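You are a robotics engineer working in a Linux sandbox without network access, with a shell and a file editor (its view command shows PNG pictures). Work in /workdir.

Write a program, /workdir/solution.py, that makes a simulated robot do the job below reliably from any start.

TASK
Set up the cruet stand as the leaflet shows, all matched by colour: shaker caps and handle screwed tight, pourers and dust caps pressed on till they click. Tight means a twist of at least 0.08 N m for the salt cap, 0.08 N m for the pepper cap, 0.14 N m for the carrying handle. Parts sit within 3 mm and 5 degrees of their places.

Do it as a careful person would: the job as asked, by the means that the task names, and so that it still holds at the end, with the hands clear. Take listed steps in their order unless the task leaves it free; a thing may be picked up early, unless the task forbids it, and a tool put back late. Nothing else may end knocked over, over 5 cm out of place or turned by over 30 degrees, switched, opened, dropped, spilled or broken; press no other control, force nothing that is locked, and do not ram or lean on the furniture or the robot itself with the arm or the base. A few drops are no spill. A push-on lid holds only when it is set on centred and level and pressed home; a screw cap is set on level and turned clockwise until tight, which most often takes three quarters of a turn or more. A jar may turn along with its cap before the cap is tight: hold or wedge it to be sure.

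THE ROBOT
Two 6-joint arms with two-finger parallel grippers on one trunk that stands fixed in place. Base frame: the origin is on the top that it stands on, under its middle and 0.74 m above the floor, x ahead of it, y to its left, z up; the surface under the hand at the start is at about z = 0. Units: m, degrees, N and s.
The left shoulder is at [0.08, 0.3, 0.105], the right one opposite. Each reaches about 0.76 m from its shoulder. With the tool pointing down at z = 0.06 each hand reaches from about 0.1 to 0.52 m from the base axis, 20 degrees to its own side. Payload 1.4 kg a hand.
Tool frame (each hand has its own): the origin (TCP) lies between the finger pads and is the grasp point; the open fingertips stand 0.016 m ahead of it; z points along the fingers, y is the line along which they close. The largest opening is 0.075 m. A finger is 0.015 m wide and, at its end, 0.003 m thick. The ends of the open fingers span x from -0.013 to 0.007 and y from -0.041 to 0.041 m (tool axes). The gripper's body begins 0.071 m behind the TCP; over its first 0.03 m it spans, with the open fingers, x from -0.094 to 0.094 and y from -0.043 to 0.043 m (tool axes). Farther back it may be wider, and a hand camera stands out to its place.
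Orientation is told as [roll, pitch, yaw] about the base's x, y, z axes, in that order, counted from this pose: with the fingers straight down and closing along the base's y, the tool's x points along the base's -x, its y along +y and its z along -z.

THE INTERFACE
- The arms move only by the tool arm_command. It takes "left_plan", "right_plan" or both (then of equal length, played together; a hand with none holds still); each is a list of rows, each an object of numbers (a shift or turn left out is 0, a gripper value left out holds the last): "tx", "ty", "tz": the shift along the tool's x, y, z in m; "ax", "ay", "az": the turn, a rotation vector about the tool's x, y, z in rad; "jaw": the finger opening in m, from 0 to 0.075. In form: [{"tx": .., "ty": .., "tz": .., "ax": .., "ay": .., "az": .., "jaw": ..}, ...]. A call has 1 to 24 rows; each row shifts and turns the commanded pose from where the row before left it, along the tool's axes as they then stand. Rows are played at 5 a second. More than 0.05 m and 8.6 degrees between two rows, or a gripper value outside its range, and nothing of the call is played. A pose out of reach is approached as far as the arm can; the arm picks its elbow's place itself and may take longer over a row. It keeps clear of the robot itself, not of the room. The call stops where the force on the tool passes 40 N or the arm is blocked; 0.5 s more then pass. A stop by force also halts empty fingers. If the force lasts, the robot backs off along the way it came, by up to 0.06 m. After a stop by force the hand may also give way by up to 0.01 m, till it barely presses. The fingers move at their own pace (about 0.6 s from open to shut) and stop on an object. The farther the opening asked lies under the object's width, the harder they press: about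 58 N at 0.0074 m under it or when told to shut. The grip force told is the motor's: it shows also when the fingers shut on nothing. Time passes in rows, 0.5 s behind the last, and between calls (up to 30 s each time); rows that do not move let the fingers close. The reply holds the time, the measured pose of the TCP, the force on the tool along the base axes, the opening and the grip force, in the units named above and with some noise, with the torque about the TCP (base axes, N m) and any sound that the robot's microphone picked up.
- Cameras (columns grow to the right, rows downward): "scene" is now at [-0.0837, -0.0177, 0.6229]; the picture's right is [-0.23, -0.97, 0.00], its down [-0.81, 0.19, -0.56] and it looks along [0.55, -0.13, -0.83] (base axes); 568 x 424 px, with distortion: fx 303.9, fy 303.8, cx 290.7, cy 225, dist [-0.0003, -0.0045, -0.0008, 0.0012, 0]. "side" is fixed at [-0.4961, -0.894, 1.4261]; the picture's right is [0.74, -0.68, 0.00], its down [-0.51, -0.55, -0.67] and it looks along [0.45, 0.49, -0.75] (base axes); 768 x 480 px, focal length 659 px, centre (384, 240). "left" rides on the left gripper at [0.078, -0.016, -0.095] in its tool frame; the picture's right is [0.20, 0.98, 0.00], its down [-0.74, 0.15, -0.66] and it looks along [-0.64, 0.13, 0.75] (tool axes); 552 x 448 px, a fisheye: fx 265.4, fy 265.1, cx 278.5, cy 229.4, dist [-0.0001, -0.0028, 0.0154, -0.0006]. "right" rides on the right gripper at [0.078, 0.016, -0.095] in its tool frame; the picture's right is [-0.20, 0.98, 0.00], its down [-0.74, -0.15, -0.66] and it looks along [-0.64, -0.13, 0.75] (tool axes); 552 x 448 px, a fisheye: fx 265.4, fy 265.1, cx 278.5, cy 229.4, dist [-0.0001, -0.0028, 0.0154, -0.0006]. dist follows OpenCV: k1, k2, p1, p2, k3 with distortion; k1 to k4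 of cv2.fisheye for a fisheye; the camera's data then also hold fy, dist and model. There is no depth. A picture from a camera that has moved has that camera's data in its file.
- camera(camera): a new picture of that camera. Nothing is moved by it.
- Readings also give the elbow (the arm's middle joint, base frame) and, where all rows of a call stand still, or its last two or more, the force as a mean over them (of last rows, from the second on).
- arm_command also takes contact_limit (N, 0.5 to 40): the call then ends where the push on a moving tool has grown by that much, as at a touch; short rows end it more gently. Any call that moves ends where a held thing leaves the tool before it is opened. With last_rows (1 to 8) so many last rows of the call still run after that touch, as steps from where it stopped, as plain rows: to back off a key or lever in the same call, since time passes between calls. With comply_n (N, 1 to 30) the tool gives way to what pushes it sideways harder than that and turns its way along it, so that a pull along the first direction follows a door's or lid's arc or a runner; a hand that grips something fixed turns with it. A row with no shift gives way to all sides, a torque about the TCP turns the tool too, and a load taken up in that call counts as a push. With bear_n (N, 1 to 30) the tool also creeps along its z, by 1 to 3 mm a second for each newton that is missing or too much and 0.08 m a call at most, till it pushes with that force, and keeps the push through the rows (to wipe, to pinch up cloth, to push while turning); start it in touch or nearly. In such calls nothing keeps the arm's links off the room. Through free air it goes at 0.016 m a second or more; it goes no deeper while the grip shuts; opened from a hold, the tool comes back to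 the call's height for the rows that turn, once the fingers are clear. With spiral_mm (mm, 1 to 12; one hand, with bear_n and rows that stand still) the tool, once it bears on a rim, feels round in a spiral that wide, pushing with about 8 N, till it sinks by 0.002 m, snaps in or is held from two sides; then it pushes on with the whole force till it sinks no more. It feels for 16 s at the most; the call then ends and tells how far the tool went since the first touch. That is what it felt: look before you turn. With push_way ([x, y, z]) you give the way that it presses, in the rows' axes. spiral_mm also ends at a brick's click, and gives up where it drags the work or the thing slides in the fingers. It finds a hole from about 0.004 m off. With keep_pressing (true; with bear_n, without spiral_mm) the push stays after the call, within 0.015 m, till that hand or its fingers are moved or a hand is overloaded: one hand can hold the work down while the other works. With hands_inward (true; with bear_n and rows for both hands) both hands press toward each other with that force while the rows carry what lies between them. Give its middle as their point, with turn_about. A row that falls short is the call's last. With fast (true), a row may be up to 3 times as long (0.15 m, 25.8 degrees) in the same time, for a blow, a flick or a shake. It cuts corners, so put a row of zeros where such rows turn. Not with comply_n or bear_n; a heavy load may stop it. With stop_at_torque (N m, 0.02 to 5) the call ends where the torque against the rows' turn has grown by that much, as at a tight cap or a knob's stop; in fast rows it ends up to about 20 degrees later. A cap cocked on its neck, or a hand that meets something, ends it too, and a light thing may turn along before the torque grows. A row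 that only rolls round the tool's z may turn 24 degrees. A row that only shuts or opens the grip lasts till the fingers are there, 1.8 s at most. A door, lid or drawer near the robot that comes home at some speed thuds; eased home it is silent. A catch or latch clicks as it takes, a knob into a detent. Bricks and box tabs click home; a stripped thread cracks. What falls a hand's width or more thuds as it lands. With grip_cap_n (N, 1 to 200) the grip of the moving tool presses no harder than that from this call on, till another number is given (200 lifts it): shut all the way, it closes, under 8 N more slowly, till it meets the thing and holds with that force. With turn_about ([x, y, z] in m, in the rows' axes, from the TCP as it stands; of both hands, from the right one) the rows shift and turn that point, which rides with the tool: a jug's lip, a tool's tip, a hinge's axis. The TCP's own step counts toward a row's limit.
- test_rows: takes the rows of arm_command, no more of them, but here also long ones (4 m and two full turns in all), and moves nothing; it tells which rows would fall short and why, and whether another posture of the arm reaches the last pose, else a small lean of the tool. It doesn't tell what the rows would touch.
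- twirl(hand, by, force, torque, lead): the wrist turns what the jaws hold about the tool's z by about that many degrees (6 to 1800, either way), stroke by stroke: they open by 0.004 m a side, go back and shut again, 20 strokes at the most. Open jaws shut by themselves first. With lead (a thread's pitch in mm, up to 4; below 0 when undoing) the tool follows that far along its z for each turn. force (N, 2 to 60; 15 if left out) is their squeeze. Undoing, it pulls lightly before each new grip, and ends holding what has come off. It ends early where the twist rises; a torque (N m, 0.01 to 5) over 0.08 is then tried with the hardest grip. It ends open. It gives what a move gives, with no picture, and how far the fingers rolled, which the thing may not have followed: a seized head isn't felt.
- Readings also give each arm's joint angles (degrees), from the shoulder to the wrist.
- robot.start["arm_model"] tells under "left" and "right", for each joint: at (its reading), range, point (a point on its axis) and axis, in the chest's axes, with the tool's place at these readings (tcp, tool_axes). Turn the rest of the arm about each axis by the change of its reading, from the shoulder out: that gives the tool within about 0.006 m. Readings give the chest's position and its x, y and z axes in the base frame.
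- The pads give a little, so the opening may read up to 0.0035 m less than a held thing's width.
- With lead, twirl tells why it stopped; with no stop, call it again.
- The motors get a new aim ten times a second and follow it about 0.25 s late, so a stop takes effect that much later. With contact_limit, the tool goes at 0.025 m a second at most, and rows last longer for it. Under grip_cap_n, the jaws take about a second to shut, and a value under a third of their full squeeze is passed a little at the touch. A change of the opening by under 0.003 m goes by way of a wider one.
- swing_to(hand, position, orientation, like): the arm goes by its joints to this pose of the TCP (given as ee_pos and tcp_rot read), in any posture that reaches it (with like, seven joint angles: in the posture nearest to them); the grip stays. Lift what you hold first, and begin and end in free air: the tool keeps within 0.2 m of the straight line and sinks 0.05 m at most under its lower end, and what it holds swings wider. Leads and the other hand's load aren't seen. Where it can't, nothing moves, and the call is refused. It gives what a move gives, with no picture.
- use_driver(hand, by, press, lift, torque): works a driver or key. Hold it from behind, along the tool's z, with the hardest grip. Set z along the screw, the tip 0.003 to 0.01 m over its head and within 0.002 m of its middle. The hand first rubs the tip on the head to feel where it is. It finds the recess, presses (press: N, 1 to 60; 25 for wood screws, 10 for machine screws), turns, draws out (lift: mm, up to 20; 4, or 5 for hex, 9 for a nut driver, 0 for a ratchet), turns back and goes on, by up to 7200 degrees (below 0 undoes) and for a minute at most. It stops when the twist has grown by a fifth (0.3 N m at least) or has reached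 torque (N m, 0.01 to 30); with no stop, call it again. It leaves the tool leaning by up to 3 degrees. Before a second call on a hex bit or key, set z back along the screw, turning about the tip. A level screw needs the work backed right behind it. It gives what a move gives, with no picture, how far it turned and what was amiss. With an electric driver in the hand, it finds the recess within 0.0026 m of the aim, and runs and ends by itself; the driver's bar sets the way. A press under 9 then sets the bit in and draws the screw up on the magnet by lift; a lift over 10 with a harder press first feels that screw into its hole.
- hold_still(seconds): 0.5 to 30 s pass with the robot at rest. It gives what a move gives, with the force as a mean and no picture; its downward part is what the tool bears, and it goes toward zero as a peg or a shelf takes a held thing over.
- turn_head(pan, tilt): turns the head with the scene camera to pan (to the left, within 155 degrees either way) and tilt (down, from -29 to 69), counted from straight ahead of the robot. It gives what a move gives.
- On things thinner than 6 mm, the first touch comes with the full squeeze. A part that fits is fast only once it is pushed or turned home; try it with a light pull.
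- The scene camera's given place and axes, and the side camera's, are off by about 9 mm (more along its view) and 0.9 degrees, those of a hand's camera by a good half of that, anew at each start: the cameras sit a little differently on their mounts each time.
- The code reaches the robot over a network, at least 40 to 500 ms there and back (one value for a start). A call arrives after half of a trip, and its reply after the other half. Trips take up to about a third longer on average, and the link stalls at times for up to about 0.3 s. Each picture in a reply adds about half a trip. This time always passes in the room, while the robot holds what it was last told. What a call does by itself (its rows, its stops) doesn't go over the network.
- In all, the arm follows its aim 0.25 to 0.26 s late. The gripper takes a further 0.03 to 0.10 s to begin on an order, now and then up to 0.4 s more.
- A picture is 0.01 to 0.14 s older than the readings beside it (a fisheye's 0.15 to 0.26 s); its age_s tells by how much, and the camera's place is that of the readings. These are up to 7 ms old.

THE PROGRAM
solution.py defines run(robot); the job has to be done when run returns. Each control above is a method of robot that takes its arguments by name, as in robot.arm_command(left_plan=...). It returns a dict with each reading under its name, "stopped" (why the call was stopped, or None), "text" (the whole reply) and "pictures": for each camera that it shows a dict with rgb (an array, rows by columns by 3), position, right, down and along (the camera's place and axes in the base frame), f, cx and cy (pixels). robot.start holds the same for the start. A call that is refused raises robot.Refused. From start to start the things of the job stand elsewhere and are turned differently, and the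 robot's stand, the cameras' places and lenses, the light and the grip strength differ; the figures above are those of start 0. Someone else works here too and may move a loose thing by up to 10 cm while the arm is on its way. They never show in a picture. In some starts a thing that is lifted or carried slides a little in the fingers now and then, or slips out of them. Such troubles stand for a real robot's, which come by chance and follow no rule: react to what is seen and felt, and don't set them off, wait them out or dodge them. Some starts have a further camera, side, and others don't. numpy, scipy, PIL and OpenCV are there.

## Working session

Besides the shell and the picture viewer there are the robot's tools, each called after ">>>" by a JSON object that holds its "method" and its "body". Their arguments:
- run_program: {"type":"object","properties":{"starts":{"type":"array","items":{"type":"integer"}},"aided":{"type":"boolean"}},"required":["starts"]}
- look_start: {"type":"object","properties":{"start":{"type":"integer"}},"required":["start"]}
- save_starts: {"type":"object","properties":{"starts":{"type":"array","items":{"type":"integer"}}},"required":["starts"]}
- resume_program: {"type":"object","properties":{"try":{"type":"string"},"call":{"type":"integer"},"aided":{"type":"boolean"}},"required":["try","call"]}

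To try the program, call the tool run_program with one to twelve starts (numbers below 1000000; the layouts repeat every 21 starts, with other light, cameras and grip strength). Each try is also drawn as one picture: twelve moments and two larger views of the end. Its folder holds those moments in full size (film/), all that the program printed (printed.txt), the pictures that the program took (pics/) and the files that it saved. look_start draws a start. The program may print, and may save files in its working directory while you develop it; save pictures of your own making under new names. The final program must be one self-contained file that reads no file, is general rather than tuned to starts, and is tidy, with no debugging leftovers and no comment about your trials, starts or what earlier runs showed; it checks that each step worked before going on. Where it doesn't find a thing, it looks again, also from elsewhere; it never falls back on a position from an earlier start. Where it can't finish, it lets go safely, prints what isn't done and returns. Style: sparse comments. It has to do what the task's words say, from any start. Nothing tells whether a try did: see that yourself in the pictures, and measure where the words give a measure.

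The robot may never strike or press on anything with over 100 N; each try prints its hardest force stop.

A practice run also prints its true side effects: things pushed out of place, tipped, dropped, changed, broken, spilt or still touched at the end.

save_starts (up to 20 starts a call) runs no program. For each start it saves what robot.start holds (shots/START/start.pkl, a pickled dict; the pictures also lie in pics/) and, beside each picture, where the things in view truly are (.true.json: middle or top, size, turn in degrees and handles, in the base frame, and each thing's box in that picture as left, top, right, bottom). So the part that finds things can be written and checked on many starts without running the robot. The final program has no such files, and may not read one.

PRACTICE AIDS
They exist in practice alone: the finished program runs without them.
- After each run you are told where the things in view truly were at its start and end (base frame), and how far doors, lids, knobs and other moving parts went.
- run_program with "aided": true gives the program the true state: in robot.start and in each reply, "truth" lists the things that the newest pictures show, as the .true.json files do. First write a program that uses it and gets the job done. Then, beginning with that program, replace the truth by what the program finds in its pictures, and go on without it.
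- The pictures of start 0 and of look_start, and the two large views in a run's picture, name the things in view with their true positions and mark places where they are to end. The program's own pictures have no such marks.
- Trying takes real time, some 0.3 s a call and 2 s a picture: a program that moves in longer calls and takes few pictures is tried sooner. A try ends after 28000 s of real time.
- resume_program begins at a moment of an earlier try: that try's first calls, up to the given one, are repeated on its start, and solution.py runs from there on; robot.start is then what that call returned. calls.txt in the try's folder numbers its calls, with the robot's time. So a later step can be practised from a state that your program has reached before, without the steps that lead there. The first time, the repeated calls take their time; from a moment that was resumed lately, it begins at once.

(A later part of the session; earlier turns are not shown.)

```bash
cd /workdir && ls -la . src tools runs && cat build.sh && wc -l src/*.py
```

```text
.:
total 124
drwxr-xr-x 10 agent agent  4096 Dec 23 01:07 .
drwxr-xr-x 22 root  root   4096 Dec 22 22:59 ..
-rwxr-xr-x  1 agent agent    86 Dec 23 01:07 build.sh
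drwxr-xr-x  2 agent agent  4096 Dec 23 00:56 old
drwxr-xr-x  2 agent agent  4096 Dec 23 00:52 out
drwxr-xr-x  2 agent agent  4096 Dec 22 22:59 pics
drwxr-xr-x 18 agent agent  4096 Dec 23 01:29 runs
drwxr-xr-x 42 agent agent  4096 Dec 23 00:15 shots
-rw-r--r--  1 agent agent 72621 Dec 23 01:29 solution.py
drwxr-xr-x  2 agent agent  4096 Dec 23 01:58 src
drwxr-xr-x  3 agent agent  4096 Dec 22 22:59 start0
drwxr-xr-x  2 agent agent  4096 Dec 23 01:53 tools

runs:
total 72
drwxr-xr-x 18 agent agent 4096 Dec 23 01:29 .
drwxr-xr-x 10 agent agent 4096 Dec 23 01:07 ..
drwxr-xr-x  4 agent agent 4096 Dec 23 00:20 003_start0
drwxr-xr-x  4 agent agent 4096 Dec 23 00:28 004_start0
drwxr-xr-x  4 agent agent 4096 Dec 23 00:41 005_start0
drwxr-xr-x  4 agent agent 4096 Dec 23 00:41 005_start1
drwxr-xr-x  4 agent agent 4096 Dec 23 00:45 006_start0
drwxr-xr-x  4 agent agent 4096 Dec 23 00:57 007_start0
drwxr-xr-x  4 agent agent 4096 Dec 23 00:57 007_start1
drwxr-xr-x  4 agent agent 4096 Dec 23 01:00 008_start0
drwxr-xr-x  4 agent agent 4096 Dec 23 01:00 008_start1
drwxr-xr-x  4 agent agent 4096 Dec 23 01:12 009_start13
drwxr-xr-x  4 agent agent 4096 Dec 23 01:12 009_start6
drwxr-xr-x  4 agent agent 4096 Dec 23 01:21 010_start0
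drwxr-xr-x  4 agent agent 4096 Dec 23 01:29 011_start0
drwxr-xr-x  4 agent agent 4096 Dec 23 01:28 011_start1
drwxr-xr-x  4 agent agent 4096 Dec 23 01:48 012_start0
drwxr-xr-x  4 agent agent 4096 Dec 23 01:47 012_start1

src:
total 120
drwxr-xr-x  2 agent agent  4096 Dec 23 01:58 .
drwxr-xr-x 10 agent agent  4096 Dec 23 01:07 ..
-rw-r--r--  1 agent agent  8013 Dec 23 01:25 arm.py
-rw-r--r--  1 agent agent 13976 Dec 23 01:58 belief.py
-rw-r--r--  1 agent agent 13281 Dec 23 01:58 bench.py
-rw-r--r--  1 agent agent  4616 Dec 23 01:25 dev.py
-rw-r--r--  1 agent agent  5166 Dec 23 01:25 geo.py
-rw-r--r--  1 agent agent  7830 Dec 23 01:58 job.py
-rw-r--r--  1 agent agent  3899 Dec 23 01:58 parts.py
-rw-r--r--  1 agent agent  2683 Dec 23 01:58 plan.py
-rw-r--r--  1 agent agent  3730 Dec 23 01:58 things.py
-rw-r--r--  1 agent agent 10343 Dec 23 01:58 vision.py
-rw-r--r--  1 agent agent  1495 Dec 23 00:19 x0.py
-rw-r--r--  1 agent agent  5395 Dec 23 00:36 x1.py
-rw-r--r--  1 agent agent  1425 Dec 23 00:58 x2.py
-rw-r--r--  1 agent agent   866 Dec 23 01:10 x3.py
-rw-r--r--  1 agent agent  1381 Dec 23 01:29 x4.py

tools:
total 144
drwxr-xr-x  2 agent agent 4096 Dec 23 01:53 .
drwxr-xr-x 10 agent agent 4096 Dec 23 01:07 ..
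-rw-r--r--  1 agent agent  575 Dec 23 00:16 a1.py
-rw-r--r--  1 agent agent 1231 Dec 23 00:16 a2.py
-rw-r--r--  1 agent agent  467 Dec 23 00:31 b1.py
-rw-r--r--  1 agent agent 1911 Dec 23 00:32 b2.py
-rw-r--r--  1 agent agent 2510 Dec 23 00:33 b3.py
-rw-r--r--  1 agent agent  862 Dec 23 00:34 b4.py
-rw-r--r--  1 agent agent 1147 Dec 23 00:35 b5.py
-rw-r--r--  1 agent agent 1273 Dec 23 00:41 b6.py
-rw-r--r--  1 agent agent  532 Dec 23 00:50 c1.py
-rw-r--r--  1 agent agent 1317 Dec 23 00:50 c2.py
-rw-r--r--  1 agent agent 3726 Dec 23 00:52 c3.py
-rw-r--r--  1 agent agent 1108 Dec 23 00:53 c4.py
-rw-r--r--  1 agent agent 2894 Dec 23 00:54 c5.py
-rw-r--r--  1 agent agent 1385 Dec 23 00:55 c6.py
-rw-r--r--  1 agent agent 1881 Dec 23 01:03 c7.py
-rw-r--r--  1 agent agent 1135 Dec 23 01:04 c8.py
-rw-r--r--  1 agent agent 2037 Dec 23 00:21 cam.py
-rw-r--r--  1 agent agent 1033 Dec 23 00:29 crop.py
-rw-r--r--  1 agent agent 1001 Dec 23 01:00 d1.py
-rw-r--r--  1 agent agent 1827 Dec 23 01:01 e1.py
-rw-r--r--  1 agent agent 1182 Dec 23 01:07 fake.py
-rw-r--r--  1 agent agent 5145 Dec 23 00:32 fitlib.py
-rw-r--r--  1 agent agent 1829 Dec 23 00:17 kin.py
-rw-r--r--  1 agent agent 1272 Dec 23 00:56 lib.py
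-rw-r--r--  1 agent agent  411 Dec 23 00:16 m.py
-rw-r--r--  1 agent agent 1018 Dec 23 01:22 ov.py
-rw-r--r--  1 agent agent  517 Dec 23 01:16 p1.py
-rw-r--r--  1 agent agent 1171 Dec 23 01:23 r0.py
-rw-r--r--  1 agent agent 1756 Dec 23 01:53 replay.py
-rw-r--r--  1 agent agent 3567 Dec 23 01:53 shape.py
-rw-r--r--  1 agent agent  375 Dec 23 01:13 sheet.py
-rwxr-xr-x  1 agent agent  175 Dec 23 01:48 tr.sh
-rw-r--r--  1 agent agent 1586 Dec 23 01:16 u.py
#!/bin/sh
cd /workdir/src && for f in "$@"; do cat $f.py; done > /workdir/solution.py
  162 src/arm.py
  315 src/belief.py
  251 src/bench.py
  107 src/dev.py
  162 src/geo.py
  160 src/job.py
   88 src/parts.py
   59 src/plan.py
   77 src/things.py
  204 src/vision.py
   33 src/x0.py
  166 src/x1.py
   26 src/x2.py
   23 src/x3.py
   30 src/x4.py
 1863 total
```

```bash
cd /workdir && cat src/geo.py src/vision.py
```

```text
import time

import cv2
import numpy as np
from scipy.spatial import ConvexHull

DOWN = np.diag([-1.0, 1.0, -1.0])
UP = np.array([0.0, 0.0, 1.0])
norm = np.linalg.norm


# ---- Geometry

def vec(*a):
    return np.array(a, float)


def unit(v):
    return v / (norm(v, axis=-1, keepdims=True) + 1e-12)


def wrap(a, period=360.0):
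    return (a + period / 2) % period - period / 2


def expm(w):
    return cv2.Rodrigues(np.asarray(w, float).reshape(3, 1))[0]


def logm(R):
    v = vec(R[2, 1] - R[1, 2], R[0, 2] - R[2, 0], R[1, 0] - R[0, 1]) / 2
    s, c = norm(v), (np.trace(R) - 1) / 2
    if s < 1e-6 and c < 0:
        return cv2.Rodrigues(np.array(R))[0].ravel()
    return v * (np.arctan2(s, c) / s if s > 1e-9 else 1.0)


def turn(axis, rad):
    R = np.zeros(np.shape(rad) + (3, 3))
    i, j = (axis + 1) % 3, (axis + 2) % 3
    R[..., axis, axis] = 1
    R[..., i, i] = R[..., j, j] = np.cos(rad)
    R[..., j, i], R[..., i, j] = np.sin(rad), -np.sin(rad)
    return R


def rotx(deg):
    return turn(0, np.radians(deg))


def roty(deg):
    return turn(1, np.radians(deg))


def rotz(deg):
    return turn(2, np.radians(deg))


def pose(p=(0, 0, 0), R=np.eye(3)):
    T = np.zeros(np.broadcast_shapes(np.shape(p)[:-1], np.shape(R)[:-2]) + (4, 4))
    T[..., :3, :3], T[..., :3, 3], T[..., 3, 3] = R, p, 1
    return T


def twist(x):
    return pose(x[:3], expm(x[3:6]))


def inv(T):
    R = np.swapaxes(T[..., :3, :3], -1, -2)
    return pose(-(R @ T[..., :3, 3:])[..., 0], R)


def apply(T, P):
    moved = np.asarray(P, float) @ np.swapaxes(T[..., :3, :3], -1, -2)
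    return moved + (T[..., None, :3, 3] if np.ndim(P) > 1 else T[..., :3, 3])


def raised(T, dz):
    return pose(np.multiply.outer(dz, UP)) @ T


def between(A, B, s):
    return pose(A[:3, 3] + s * (B[:3, 3] - A[:3, 3]), A[:3, :3] @ expm(s * logm(A[:3, :3].T @ B[:3, :3])))


def gap(A, B):
    """Distance in m and angle in degrees between two poses."""
    return norm(A[:3, 3] - B[:3, 3]), np.degrees(norm(logm(A[:3, :3].T @ B[:3, :3])))


def tilt_of(T):
    return np.degrees(np.arccos(np.clip(T[..., 2, 2], -1, 1)))


def yaw_of(T):
    return np.degrees(np.arctan2(T[..., 1, 0] - T[..., 0, 1], T[..., 0, 0] + T[..., 1, 1]))


def square_up(M):
    u, _, v = np.linalg.svd(M)
    return u @ v


def tool_pose(p, yaw, lean):
    """Tool heading along yaw, its fingers leaning that far ahead from straight down."""
    return pose(p, rotz(yaw) @ roty(-np.asarray(lean)) @ DOWN)


class Chain:
    """Kinematics of one arm; all methods also take stacks of postures or poses."""

    AXES = (2, 1, 1, 1, 0, 2)

    def __init__(self, model, chest):
        real = [0, 1, 3, 4, 5, 6]
        points, axes = apply(chest, np.array(model['point'])[real]), np.array(model['axis'])[real] @ chest[:3, :3].T
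        tool = chest @ pose(model['tcp'], square_up(np.array(model['tool_axes']).T))
        wrist = points[4] + axes[4] * (axes[4] @ (points[5] - points[4]))
        self.foot = vec(*points[0, :2], points[1, 2])
        self.offset = norm(points[1] - self.foot)
        self.lengths = norm(np.diff([*points[1:4], wrist], axis=0), axis=1)
        self.steps = [self.foot, vec(self.offset, 0, 0), *np.outer(self.lengths, UP), np.zeros(3)]
        self.tip = -apply(inv(tool), wrist)
        self.limits = np.zeros((2, 6))
        q = self.ik(tool)[0]
        signs = np.sign(np.sum(self.frames(q)[2] * axes, 1))
        self.limits = np.sort(q + signs * np.radians(np.array(model['range']).T - model['at'])[:, real], 0)
        self.limits[0, 2] = np.radians(20)

    def frames(self, q):
        R, p, points, axes = np.eye(3), np.zeros(q.shape[:-1] + (3,)), [], []
        for k, axis in enumerate(self.AXES):
            p = p + R @ self.steps[k]
            R = R @ turn(axis, q[..., k])
            points.append(p)
            axes.append(R[..., axis])
        return pose(p + R @ self.tip, R), np.stack(points, -2), np.stack(axes, -2)

    def fk(self, q):
        return self.frames(q)[0]

    def jacobian(self, q, at):
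        _, points, axes = self.frames(q)
        return np.vstack([np.cross(axes, at - points).T, axes.T])

    def margin(self, q):
        return np.degrees(np.minimum(q - self.limits[0], self.limits[1] - q).min(-1))

    def ik(self, T):
        """Joint angles for T and their least margin in degrees, which is below 0 out of reach."""
        upper, fore, last = self.lengths
        w = T[..., :3, 3] - T[..., :3, :3] @ self.tip - self.foot
        pan = np.arctan2(w[..., 1], w[..., 0])
        M = turn(2, -pan) @ T[..., :3, :3]
        pitch = np.arctan2(M[..., 0, 2], M[..., 2, 2]) % (2 * np.pi)
        r, z = np.hypot(w[..., 0], w[..., 1]) - self.offset - last * np.sin(pitch), w[..., 2] - last * np.cos(pitch)
        elbow = np.arccos(np.clip((r * r + z * z - upper ** 2 - fore ** 2) / (2 * upper * fore), -1, 1))
        shoulder = np.arctan2(r, z) - np.arctan2(fore * np.sin(elbow), upper + fore * np.cos(elbow))
        side, roll = -np.arcsin(np.clip(M[..., 1, 2], -1, 1)), np.arctan2(M[..., 1, 0], M[..., 1, 1])
        q = np.stack([pan, shoulder, elbow, pitch - shoulder - elbow, side, roll], -1)
        return q, self.margin(q)


# ---- Pictures and outlines

GREEN, RED, BLUE, DARK, WHITE, METAL, PLAIN = range(7)


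def ramp(x, a, b):
    return np.clip((x - a) / (b - a), 0, 1)


def blur(image, sigma):
    return cv2.GaussianBlur(image, (0, 0), sigma)


class Picture:
    def __init__(self, data):
        self.rgb = blur(np.ascontiguousarray(data['rgb'][:, :, :3]).astype(np.float32), 0.7)
        self.size = vec(self.rgb.shape[1], self.rgb.shape[0])
        self.focal = vec(data['f'], data.get('fy', data['f']))
        self.centre = vec(data['cx'], data['cy']) - 0.5
        self.dist = np.r_[data.get('dist', []), np.zeros(5)][:5]
        self.fisheye = data.get('model') == 'fisheye'
        self.given = pose(data['position'], square_up(np.array([data['right'], data['down'], data['along']]).T))
        self.maps, self.tensor = {}, None

    def project(self, P):
        x, y, z, d = P[..., 0], P[..., 1], P[..., 2], self.dist
        if self.fisheye:
            r = np.hypot(x, y) + 1e-12
            t = np.arctan2(r, z)
            s = np.minimum(t * t, 2.0)
            k = t * (1 + s * (d[0] + s * (d[1] + s * (d[2] + s * d[3])))) / r
            a, b = x * k, y * k
        else:
            z = np.maximum(z, 1e-4)
            x, y = x / z, y / z
            s = np.minimum(x * x + y * y, 4.0)
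            k = 1 + s * (d[0] + s * (d[1] + s * d[4]))
            a = x * k + 2 * d[2] * x * y + d[3] * (s + 2 * x * x)
            b = y * k + d[2] * (s + 2 * y * y) + 2 * d[3] * x * y
        return np.stack([a, b], -1) * self.focal + self.centre

    def rays(self, uv):
        goal = (np.asarray(uv, float) - self.centre) / self.focal
        m = goal.copy()
        for _ in range(6):
            r = norm(m, axis=-1, keepdims=True) + 1e-12
            P = np.concatenate([m * np.sin(r) / r, np.cos(r)] if self.fisheye else [m, np.ones_like(r)], -1)
            m = m + goal - (self.project(P) - self.centre) / self.focal
        return unit(P)

    def covers(self, uv, margin=4):
        inside = np.all((uv > margin) & (uv < self.size - 1 - margin), -1)
        return inside & (norm(uv - self.centre, axis=-1) < 1.06 * self.focal[0] - margin) if self.fisheye else inside

    def sample(self, uv, image):
        at = uv.reshape(len(uv), -1, 2).astype(np.float32)
        out = cv2.remap(image, at, None, cv2.INTER_LINEAR, borderMode=cv2.BORDER_REPLICATE)
        return out.reshape(uv.shape[:-1] + image.shape[2:])

    def colour(self, which):
        """How much each pixel looks like that colour, from 0 to 1."""
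        if not self.maps:
            r, g, b = cv2.split(np.log(self.rgb + 8))
            hue, cold, light = 1.5 * g - r - 0.5 * b, b - r, np.maximum(np.maximum(r, g), b)
            light = light - np.percentile(light[::4, ::4], 80)
            green, red, blue = ramp(hue, 0.06, 0.22), ramp(-hue, 0.14, 0.32), ramp(cold, -0.45, 0.05)
            grey = (1 - green) * (1 - red) * ramp(cold, 0.25, 0.0)
            self.maps = {GREEN: green, RED: red, BLUE: blue * np.maximum(ramp(light, -0.1, -0.4), ramp(cold, -0.1, 0.15)),
                         DARK: grey * ramp(light + 0.5 * np.clip(-cold - 0.3, 0, 0.6), -0.25, -0.65),
                         WHITE: grey * ramp(cold, -0.62, -0.42) * ramp(light, -0.7, -0.3)}
        return self.maps[which]

    def grain(self, uv, n):
        """How strongly the picture changes across each normal and along it, from 0 to 1."""
        if self.tensor is None:
            x, y = [cv2.Sobel(self.rgb, cv2.CV_32F, *d) / 8 / np.sqrt(self.rgb.mean(2, keepdims=True) / 100 + 0.25) for d in ((1, 0), (0, 1))]
            t = cv2.merge([np.mean(a * b, 2) for a, b in ((x, x), (x, y), (y, y))])
            self.tensor = blur(t / (t[..., :1] + t[..., 2:] + 16), 0.7)
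        t = self.sample(uv, self.tensor)
        across = t[..., 0] * n[..., 0] ** 2 + 2 * t[..., 1] * n[..., 0] * n[..., 1] + t[..., 2] * n[..., 1] ** 2
        return across, t[..., 0] + t[..., 2] - across

    def gradient(self, uv, n, reach):
        """Colour gradient along each normal, in half-pixel steps from -reach to reach."""
        s = np.arange(-2 * reach - 1, 2 * reach + 2) / 2
        line = uv[:, None] + n[:, None] * s[None, :, None]
        along = np.stack([n[:, 1], -n[:, 0]], -1)[:, None]
        c = sum(self.sample(line + k * along, self.rgb) for k in (-1, 0, 1)) / 3
        g = (c[:, 2:] - c[:, :-2]) / np.sqrt(c[:, 1:-1].mean(-1, keepdims=True) / 100 + 0.25)
        return s[1:-1], np.sqrt(np.mean(g * g, -1))

    def edges(self, uv, n, reach):
        """Offsets and strengths (0 to 1) of the strongest edges along each normal."""
        s, g = self.gradient(uv, n, reach)
        a, b, c = g[:, :-2], g[:, 1:-1], g[:, 2:]
        strength = np.where((b > a) & (b >= c), b * b / (b * b + 25), 0)
        offset = s[1:-1] + 0.25 * (a - c) / np.minimum(a - 2 * b + c, -1e-6)
        best = np.argsort(-strength, 1)[:, :4]
        return np.take_along_axis(offset, best, 1), np.take_along_axis(strength, best, 1)


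def circle(r, z, at=(0, 0), n=24):
    a = np.arange(n) * 2 * np.pi / n
    return np.c_[at[0] + r * np.cos(a), at[1] + r * np.sin(a), np.full(n, z)]


def rectangle(hx, hy, z, at=(0, 0), corner=0.0):
    return np.array([[at[0] + sx * (hx - corner) + corner * np.cos(a), at[1] + sy * (hy - corner) + corner * np.sin(a), z]
                     for k, (sx, sy) in enumerate(((1, 1), (-1, 1), (-1, -1), (1, -1)))
                     for a in np.radians(90 * k + np.linspace(0, 90, 4 if corner else 1))])


class Shape:
    """Convex solids that give outlines, hide what lies behind them and stand in the way. Built in mm."""

    def __init__(self):
        self.solids, self.blocks, self.low, self.high = [], [], np.inf, -np.inf
        self.edges, self.corners = np.zeros((0, 15)), np.zeros((0, 3))

    def solid(self, *rings, colour=PLAIN, weight=1.0, crease=0.0, keep=None):
        P = np.vstack(rings) / 1000
        hull = ConvexHull(P)
        self.solids.append((np.unique(hull.equations.round(7), axis=0), P.mean(0), norm(P - P.mean(0), axis=1).max()))
        self.corners = np.vstack([self.corners, P[hull.vertices]])
        self.middle = (self.corners.min(0) + self.corners.max(0)) / 2
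        self.radius = norm(self.corners - self.middle, axis=1).max()
        rows = []
        for i, face in enumerate(hull.simplices):
            for k, j in enumerate(hull.neighbors[i]):
                a, b, ends = hull.equations[i, :3], hull.equations[j, :3], (P[face[k - 1]], P[face[k - 2]])
                if i < j and a @ b < 0.99999 and weight and (keep is None or keep(*ends)):
                    rows.append(np.r_[ends[0], ends[1], a, b, weight, crease * (a @ b < 0.75), colour])
        self.edges = np.vstack([self.edges] + rows)
        return self

    def block(self, low, high, is_round=False):
        self.blocks.append((np.add(low, high) / 2000, np.subtract(high, low) / 2000, is_round))
        self.low, self.high = np.minimum(self.low, np.divide(low, 1000)), np.maximum(self.high, np.divide(high, 1000))
        return self

    def box(self, low, high, **look):
        middle, half = np.add(low, high) / 2, np.subtract(high, low) / 2
        return self.block(low, high).solid(*[rectangle(*half[:2], z, middle) for z in (low[2], high[2])], **look)

    def round(self, r0, r1, z0, z1, at=(0, 0), **look):
        r = max(r0, r1)
        self.block((at[0] - r, at[1] - r, z0), (at[0] + r, at[1] + r, z1), True)
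        return self.solid(circle(r0, z0, at), circle(r1, z1, at), **look)

    def lines(self, P, facing=UP, weight=1.0):
        rows = [np.r_[a, b, facing, facing, 0, weight, PLAIN] for a, b in zip(P / 1000, np.roll(P, -1, 0) / 1000)]
        self.edges = np.vstack([self.edges] + rows)
        return self

    def outline(self, eye, step):
        """Points on the edges that show from eye: place, direction, outward normal if any, weight and colour."""
        E = self.edges
        view = unit(eye - (E[:, :3] + E[:, 3:6]) / 2)
        f1, f2 = np.sum(view * E[:, 6:9], 1), np.sum(view * E[:, 9:12], 1)
        w = np.where(f1 * f2 < 0, E[:, 12], np.where(np.minimum(f1, f2) > 0.12, E[:, 13], 0))
        E, view, rim, w = E[w > 0], view[w > 0], (f1 * f2 < 0)[w > 0], w[w > 0]
        d = E[:, 3:6] - E[:, :3]
        across = np.cross(d, view)
        length = norm(across, axis=1)
        sign = np.where(np.sum(across * (E[:, 6:9] + E[:, 9:12]), 1) < 0, -1.0, 1.0)[:, None]
        ends = np.cumsum(length)
        s = np.arange(step / 2, length.sum(), step)
        i = np.minimum(np.searchsorted(ends, s), len(ends) - 1)
        P = E[i, 3:6] - d[i] * ((ends[i] - s) / length[i])[:, None]
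        shown = ~self.hides(eye, P, -0.00025)
        P, i = P[shown], i[shown]
        outward = (unit(across) * sign * rim[:, None])[i]
        free = rim[i] & ~self.hides(eye, eye + 3 * (P + 0.001 * outward - eye))
        return P, unit(d * sign)[i], outward, w[i], np.where(free, E[i, 14], PLAIN).astype(int)

    def hides(self, eye, P, grow=0.0):
        hidden = np.zeros(len(P), bool)
        some = np.flatnonzero(passes(eye, P, self.middle[None], self.radius + abs(grow)))
        for planes, middle, radius in self.solids if len(some) else ():
            near = some[passes(eye, P[some], middle[None], radius + abs(grow)) & ~hidden[some]]
            if len(near):
                rate = (P[near] - eye) @ planes[:, :3].T
                t = (grow - planes[:, :3] @ eye - planes[:, 3]) / np.where(np.abs(rate) < 1e-12, 1e-12, rate)
                enter = np.maximum(np.where(rate < 0, t, -np.inf).max(1), 0)
                hidden[near] = enter < np.minimum(np.where(rate >= 0, t, np.inf).min(1), 1)
        return hidden

    def distance(self, P):
        least = np.inf
        for middle, half, is_round in self.blocks:
            d = np.abs(P - middle)
            d = np.stack([np.hypot(d[:, 0], d[:, 1]), d[:, 2]], 1) - half[1:] if is_round else d - half
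            least = np.minimum(least, norm(np.maximum(d, 0), axis=1) + np.minimum(d.max(1), 0))
        return least


def passes(eye, P, centres, radii):
    """Whether the line from eye to each point runs through any of the balls."""
    D, C = P - eye, centres - eye
    along, length = D @ C.T, np.sum(D * D, 1)[:, None]
    t = np.clip(along / (length + 1e-12), 0, 1)
    return np.any(np.sum(C * C, 1) - 2 * t * along + t * t * length < radii ** 2, 1)
```

```bash
cd /workdir && cat src/parts.py src/belief.py
```

```text
# ---- Shapes of the things and the robot, in mm

BOARD_TOP = 0.012
BASE_TOP = 0.028
POCKETS = {'cruet': (36, 58, 23.7), 'shaker': (-40, 58, 19.8)}
HOLDERS = ((56.5, 285), (56.5, -285), (-120, -362))
BASE_ON_BOARD = pose((0.04, 0, BOARD_TOP))
FINGER = ((15, 6.2, -6, 2.7, 0.1), (-11.8, 6.5, -28.7, 7.3, 0.7), (-28, 6.5, -43.4, 14, 2),
          (-52, 6.5, -66.9, 24, 3.2), (-62, 7, -90, 25, 3.2))


def board_shape():
    s = Shape().box((-165, -430, 0), (165, 430, 12), weight=0.15).box((153, -430, 12), (165, 430, 37), weight=0)
    for at in HOLDERS:
        s.round(16, 12.5, 12, 29, at, weight=0)
    return s.block((228, -310, 0), (420, 290, 270))


def base_shape():
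    s = Shape().box((-75, -100, 0), (75, 100, 28), colour=WHITE, weight=0.6, crease=0.8).round(3.3, 3.3, 28, 40, weight=0)
    for x, y, half in POCKETS.values():
        s.lines(rectangle(half, half, 28, (x, y))).lines(rectangle(half, half, 28, (x, -y)))
    return s


def bottle_shape(colour, half, corner, body, shoulder, top, neck, mouth):
    s = Shape().block((-half, -half, 0), (half, half, (body + shoulder) / 2))
    s.solid(rectangle(half, half, 0, corner=corner), rectangle(half, half, body, corner=corner), circle(neck, shoulder), colour=colour)
    return s.round(neck, neck, shoulder, top, colour=colour, crease=0.7).lines(circle(mouth, top), weight=0.7)


def cruet_shape(colour):
    return bottle_shape(colour, 23, 6.5, 85.5, 100, 118, 12.65, 8.45)


def shaker_shape(colour):
    return bottle_shape(colour, 18.8, 5, 47.6, 57.6, 70, 13.1, 10)


def cap_shape(colour):
    return Shape().round(17.4, 17.4, 0, 16, colour=colour, crease=0.5)


def dust_cap_shape(colour):
    return Shape().round(7.15, 7.15, 0, 20.5, colour=colour, crease=0.3)


def pourer_shape(colour):
    s = Shape().round(6.9, 9, 0, 14, colour=DARK).round(12.9, 12.9, 14, 25.8, colour=colour, crease=0.5)
    return s.round(5.35, 5.35, 25.8, 40.7, colour=colour, crease=0.5).round(3.3, 3.3, 40.7, 54, weight=0.7)


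def handle_shape(colour):
    s = Shape().round(9.7, 9.7, 0, 18.5, colour=colour, crease=0.5).round(3.9, 3.9, 18.5, 151, colour=colour)
    tube = [apply(pose((0, 0, 176), roty(a)) @ pose((0, 0, 23), roty(90)), circle(2.9, 0, n=8)) for a in range(0, 361, 20)]
    for a, b in zip(tube, tube[1:]):
        way = unit(b.mean(0) - a.mean(0))
        s.solid(a, b, colour=colour, keep=lambda p, q: abs(unit(p - q) @ way) > 0.95)
    return s.block((-26, -26, 153), (26, 26, 202), True)


def finger_shape(side):
    s = Shape()
    levels = [np.array([[x, side * y, z] for x, y in ((front, inner), (front, outer), (back, inner), (back, inner + 3))])
              for z, front, back, outer, inner in FINGER]
    for k in range(4):
        s.solid(levels[k], levels[k + 1], colour=DARK, weight=k < 3, keep=lambda p, q: abs(p[2] - q[2]) > 1e-4 or p[2] > 0)
    return s.solid(*[rectangle(50, 14, z, (-41, side * 13)) for z in (-55, -84)], weight=0)


def finger_balls():
    """Rows of x, y, z and radius that fill one finger, counted from its pad."""
    balls = []
    for z in (13.7, 9, 4, -2, -8, -15, -23, -32, -42, -52, -66):
        front, back, outer = [np.interp(-z, [-level[0] for level in FINGER], [level[k] for level in FINGER]) for k in (1, 2, 3)]
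        r = outer / 2
        balls += [(x, r, z, r) for x in np.linspace(front - r, back + r, 3 + int((front - back) / (2.2 * r + 5)))]
    return np.array(balls) / 1000


FINGER_BALLS = finger_balls()
PALM = Shape().box((-96, -50, -100), (14, 50, -57), weight=0).round(32, 32, -190, -100, (-44, 0), weight=0)
PALM_BALLS = np.array([(x, y, -77, 19) for x in (-78, -54, -29, -4) for y in (-31, 0, 31)]
                      + [(-44, 0, z, 34) for z in (-105, -135, -166)] + [(-80, 0, -100, 22)]) / 1000
MAST = Shape().block((-75, -55, 0), (35, 55, 700), True)
PEDESTAL = Shape().block((-55, -55, -105), (55, 55, 45), True).block((-40, -100, -105), (40, 100, -99))


# ---- What is known of the arms, the cameras and the things

def skew(v):
    return np.cross(np.eye(3), v)


def spread(shift, height, tilt, yaw):
    """Standard deviations of a pose, from mm and degrees."""
    return np.r_[vec(shift, shift, height) / 1000, np.radians([tilt, tilt, yaw])]


class Body:
    """A shape with an uncertain pose, which may ride on an arm or on another body."""

    def __init__(self, belief, shape=None, name=''):
        self.belief, self.shape, self.name = belief, shape, name
        self.local, self.carrier = None, None
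        self.span = belief.enrol(self, np.zeros(6))

    def pose(self):
        return self.local if self.carrier is None else self.carrier.pose() @ self.local

    def motion(self, at):
        """How a point riding on the body shifts, and how the body turns, with each unknown."""
        if self.carrier is None:
            G, R = np.zeros((6, len(self.belief.cov))), np.eye(3)
        else:
            G, R = self.carrier.motion(at), self.carrier.pose()[:3, :3]
        G[:, self.span] += np.block([[R, skew(self.pose()[:3, 3] - at) @ R], [0 * R, R]])
        return G

    def nudge(self, d):
        if self.local is not None:
            self.local = pose(self.local[:3, 3] + d[:3], expm(d[3:]) @ self.local[:3, :3])

    def put(self, T, sigma, carrier=None):
        self.carrier, self.local = carrier, T if carrier is None else inv(carrier.pose()) @ T
        self.belief.cov[self.span] = self.belief.cov[:, self.span] = 0
        self.loosen(sigma)

    def loosen(self, sigma):
        self.belief.cov[self.span, self.span] += np.diag(np.square(sigma))

    def centre(self):
        return apply(self.pose(), self.shape.middle)

    def rides_on(self, other):
        return self.carrier is other or isinstance(self.carrier, Body) and self.carrier.rides_on(other)


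class Linkage:
    """An arm as it truly stands: its readings plus errors that the pictures bring to light."""

    WANDER = np.radians([0.12, 0.12, 0.12, 0.2, 0.2, 0.25])
    MIDDLE = np.radians([0, 10, 100, 50, 0, 0])

    def __init__(self, belief, chain, q):
        self.belief, self.chain, self.q, self.errors = belief, chain, q, np.zeros(24)
        offsets, gains, sag = [1, 1, 1, 2.5, 2.5, 3], [0.4, 0.4, 0.4, 0.6, 0.6, 0.6], [0, 1.5, 1.5, 4, 4, 4]
        self.span = belief.enrol(self, np.r_[np.radians(offsets + gains + sag), self.WANDER])
        self.cached = None

    def basis(self, q):
        T, points, axes = self.chain.frames(q)
        lever = np.cross(axes, apply(T, vec(-0.035, 0, -0.1)) - points)[:, 2]
        return np.hstack([np.eye(6), np.diag(q - self.MIDDLE), np.diag(lever), np.eye(6)])

    def error(self, q):
        return self.basis(q) @ self.errors

    def state(self):
        if self.cached is None:
            basis = self.basis(self.q)
            q = self.q + basis @ self.errors
            self.cached = (q, basis) + self.chain.frames(q)
        return self.cached

    def posture(self):
        return self.state()[0]

    def pose(self):
        return self.state()[2]

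    def motion(self, at):
        _, basis, _, points, axes = self.state()
        G = np.zeros((6, len(self.belief.cov)))
        G[:, self.span] = np.vstack([np.cross(axes, at - points).T, axes.T]) @ basis
        return G

    def nudge(self, d):
        self.errors, self.cached = self.errors + d, None

    def loosen(self, sigma):
        span = slice(self.span.start, self.span.start + 6)
        self.belief.cov[span, span] += np.eye(6) * sigma[3] ** 2

    def moved_to(self, q):
        step = np.degrees(np.abs(q - self.q))
        kept = np.exp(-step / 25 - step.sum() / 400 - 0.1 * ramp(step, 0.15, 0.8))
        span, cov = slice(self.span.stop - 6, self.span.stop), self.belief.cov
        cov[span] *= kept[:, None]
        cov[:, span] *= kept
        cov[span, span] += np.diag(self.WANDER ** 2 * (1 - kept ** 2))
        self.errors = np.r_[self.errors[:18], self.errors[18:] * kept]
        self.q, self.cached = q, None


class View:
    """A picture with its camera and the parts of the robot that stood in the way."""

    def __init__(self, picture, camera, shapes, balls):
        self.picture, self.camera, self.slack = picture, camera, 0.12
        eye = camera.pose()
        self.shapes, self.balls = [(s, inv(eye) @ T) for s, T in shapes], np.c_[apply(inv(eye), balls[:, :3]), balls[:, 3]]

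    def pose(self):
        return self.camera.pose() if self.camera else self.anchor.pose() @ self.local

    def motion(self, at):
        return (self.camera or self.anchor).motion(at)

    def freeze(self, anchor):
        self.anchor, self.local, self.camera, self.slack = anchor, inv(anchor.pose()) @ self.pose(), None, 0.8

    def shows(self, P, bodies, own=None):
        """Which of the points lie in the picture with nothing in front of them."""
        T = self.pose()
        Pc = apply(inv(T), P)
        shown = self.picture.covers(self.picture.project(Pc)) & (Pc[:, 2] > 0.01)
        Pc = Pc - 0.002 * unit(Pc)
        shown &= ~passes(np.zeros(3), Pc, self.balls[:, :3], self.balls[:, 3])
        for shape, M, grow in [(*pair, 0.001) for pair in self.shapes] + [(b.shape, inv(T) @ b.pose(), 0) for b in bodies]:
            if shape is not own and shown.any():
                back = inv(M)
                shown[shown] = ~shape.hides(back[:3, 3], apply(back, Pc[shown]), grow)
        return shown


class Sighting:
    """The outline of one shape in one view."""

    def __init__(self, view, shape, T, others, step=2.5):
        self.view, self.shape = view, shape
        eye = apply(inv(T), view.pose()[:3, 3])
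        self.scale = view.picture.focal[0] / max(norm(eye - shape.middle), 0.06)
        self.spacing = max(step, shape.radius * self.scale / 30)
        traced = shape.outline(eye, self.spacing / self.scale)
        shown = view.shows(apply(T, traced[0]), others, shape)
        self.P, self.D, self.outward, self.w, self.colours = [a[shown] for a in traced]
        self.share = self.w.sum() / max(traced[3].sum(), 1e-9)
        self.support = self.filled = self.contrast = 0.0

    def place(self, T):
        picture, M = self.view.picture, inv(self.view.pose()) @ T
        self.uv = picture.project(apply(M, self.P))
        t = unit(picture.project(apply(M, self.P + 1e-4 * self.D)) - self.uv)
        self.n = np.stack([-t[:, 1], t[:, 0]], 1)
        return self

    def slopes(self, T, at):
        """How each point's pixel moves as the shape shifts and turns about at."""
        P, back = apply(T, self.P), inv(self.view.pose())
        G = np.stack([self.view.picture.project(apply(back, P + 1e-5 * e)) - self.uv for e in np.eye(3)], -1) / 1e-5
        return np.concatenate([G, np.cross((P - at)[:, None], G)], -1)

    def colouring(self, shifts, depth=2.0):
        """For each shift in the picture, how much of the shape's colour lies just inside and outside the outline."""
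        inside, outside, total = np.zeros(len(shifts)), np.zeros(len(shifts)), 1e-9
        for colour in set(self.colours) - {PLAIN}:
            i = np.flatnonzero(self.colours == colour)
            at, n, picture = self.uv[i, None] + shifts, self.n[i, None], self.view.picture
            if colour == METAL:
                inner, outer = picture.grain(at, n)
            else:
                inner, outer = [picture.sample(at + d * n, picture.colour(colour)) for d in (-depth, depth)]
            inside += self.w[i] @ inner
            outside += self.w[i] @ outer
            total += self.w[i].sum()
        return inside / total, outside / total

    def judge(self):
        offsets, strengths = self.view.picture.edges(self.uv, self.n, 2)
        self.support = self.w @ (strengths * np.exp(-0.5 * (offsets / 0.9) ** 2)).max(1) / self.w.sum()
        inside, outside = self.colouring(np.zeros((1, 2)))
        self.filled, self.contrast = inside[0], inside[0] - outside[0]
        return self


def grid(reach, step):
    line = np.arange(-int(reach / step), int(reach / step) + 1) * float(step)
    return np.stack(np.meshgrid(line, line), -1).reshape(-1, 2)


class Belief:
    """A Kalman filter over all bodies and linkages, fed with the edges in the pictures."""

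    def __init__(self):
        self.cov, self.members = np.zeros((0, 0)), []

    def enrol(self, member, sigma):
        n = len(self.cov)
        self.cov = np.pad(self.cov, (0, len(sigma))) + np.diag(np.r_[np.zeros(n), np.square(sigma)])
        self.members.append(member)
        return slice(n, n + len(sigma))

    def nudge(self, d):
        for member in self.members:
            member.nudge(d[member.span])

    def save(self):
        return self.cov.copy(), [(m, {k: vars(m)[k] for k in ('local', 'carrier', 'errors', 'cached') if k in vars(m)}) for m in self.members]

    def restore(self, saved):
        self.cov = saved[0].copy()
        for member, values in saved[1]:
            vars(member).update(values)

    def sightings(self, views, bodies, scene):
        found = []
        for view in views:
            for body in bodies:
                s = Sighting(view, body.shape, body.pose(), [b for b in scene if b is not body])
                if len(s.P) >= 8 and s.share > 0.1:
                    s.body = body
                    found.append(s.place(body.pose()))
        return found

    def linearise(self, s):
        T = s.body.pose()
        at = apply(T, s.P.mean(0))
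        return s.place(T).slopes(T, at), s.body.motion(at) - s.view.motion(at)

    def catch(self, sightings):
        """Slide the outlines onto their colours, all in one consistent way, so that the fit to the edges starts near enough."""
        beams = [(0.0, np.zeros(len(self.cov)), self.cov)]
        for s in sorted(sightings, key=lambda s: -np.sum(s.colours != PLAIN) * s.share):
            A, G = self.linearise(s)
            G, slack = A.mean(0) @ G, np.eye(2) * (s.view.slack ** 2 + 0.3)
            sigma = np.sqrt(np.linalg.eigvalsh(G @ self.cov @ G.T + slack)[1])
            if sigma < 1.6 or np.sum(s.colours != PLAIN) < 6:
                continue
            shifts = grid(min(3.5 * sigma, 90), np.clip(sigma / 6, 1, 1.5 if METAL in s.colours else 4))
            inside, outside = s.colouring(shifts, np.clip(sigma / 3, 1.5, max(1.5, s.scale * s.shape.radius / 6)))
            weight = min(np.sum(s.colours != PLAIN), 40) * s.share ** 0.5
            grown = list(beams)
            for value, total, cov in beams:
                back, misses = np.linalg.inv(G @ cov @ G.T + slack + np.eye(2) * (1 + sigma / 12) ** 2), shifts - G @ total
                score = weight * (inside - outside - 0.15) - 0.5 * np.sum(misses @ back * misses, 1)
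                gain = cov @ G.T @ back
                for _ in range(2):
                    i = score.argmax()
                    grown.append((value + score[i], total + gain @ misses[i], cov - gain @ (G @ cov)))
                    score[norm(shifts - shifts[i], axis=1) < max(6, sigma)] = -1e9
            beams = sorted(grown, key=lambda beam: -beam[0])[:4]
        self.nudge(beams[0][1])
        return beams[0][1]

    def fit(self, sightings, total, reaches):
        """Iterated update on the edges; returns the whole change of the unknowns and their new covariance."""
        n = len(self.cov)
        for reach in reaches:
            terms = []
            for s in sightings:
                A, G = self.linearise(s)
                J = np.c_[np.einsum('ij,ijk->ik', s.n, A), s.n, np.sum(s.outward ** 2, 1)]
                loose = np.hypot(vec(s.view.slack, s.view.slack, 0.3), 0.00012 * s.scale)
                terms.append((J, G, np.diag(np.r_[np.zeros(6), loose ** -2]), s.w, *s.view.picture.edges(s.uv, s.n, reach)))
            guesses = np.zeros((len(terms), 9))
            for width in np.geomspace(reach / 2, max(0.7, reach / 5), 3):
                H, b, kept = np.zeros((n, n)), np.zeros(n), []
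                for (J, G, slack, w, offsets, strengths), y in zip(terms, guesses):
                    score = strengths * np.exp(-0.5 * ((offsets - (J @ y)[:, None]) / width) ** 2)
                    chosen = np.take_along_axis(offsets, score.argmax(1)[:, None], 1)[:, 0]
                    weighted = J.T * (w * score.max(1) / width ** 2)
                    h, g = weighted @ J + slack, weighted @ chosen
                    own = np.linalg.solve(h[6:, 6:], np.c_[h[6:, :6], g[6:]])
                    reduced = np.c_[h[:6, :6], g[:6]] - h[:6, 6:] @ own
                    H += G.T @ reduced[:, :6] @ G
                    b += G.T @ reduced[:, 6]
                    kept.append(own)
                cov = np.linalg.solve(np.eye(n) + self.cov @ H, self.cov)
                step = cov @ (b + H @ total) - total
                for k, (term, own) in enumerate(zip(terms, kept)):
                    y = term[1] @ step
                    guesses[k] = np.r_[y, own[:, 6] - own[:, :6] @ y]
            self.nudge(step)
            total = total + step
        return total, (cov + cov.T) / 2

    def align(self, views, bodies, scene):
        """Bring the estimate in line with the views; returns every sighting, judged."""
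        total = self.catch(self.sightings(views, bodies, scene))
        sightings = self.sightings(views, bodies, scene)
        if not sightings:
            return []
        total = self.fit(sightings, total, (6, 4))[0]
        sightings = [s.judge() for s in self.sightings(views, bodies, scene)]
        trusted = [s for s in sightings if plausible(s)]
        if trusted:
            self.cov = self.fit(trusted, total, (3, 2))[1]
        else:
            self.nudge(-total)
        return [s.place(s.body.pose()).judge() for s in sightings]


def plausible(s):
    coloured = np.sum(s.colours < WHITE) >= 6
    return s.support > 0.3 and s.filled > 0.35 if coloured else s.support > 0.22


def quality(sightings):
    weights = [min(s.w.sum(), 60) for s in sightings]
    return np.dot(weights, [s.support for s in sightings]) / (sum(weights) + 3)
```

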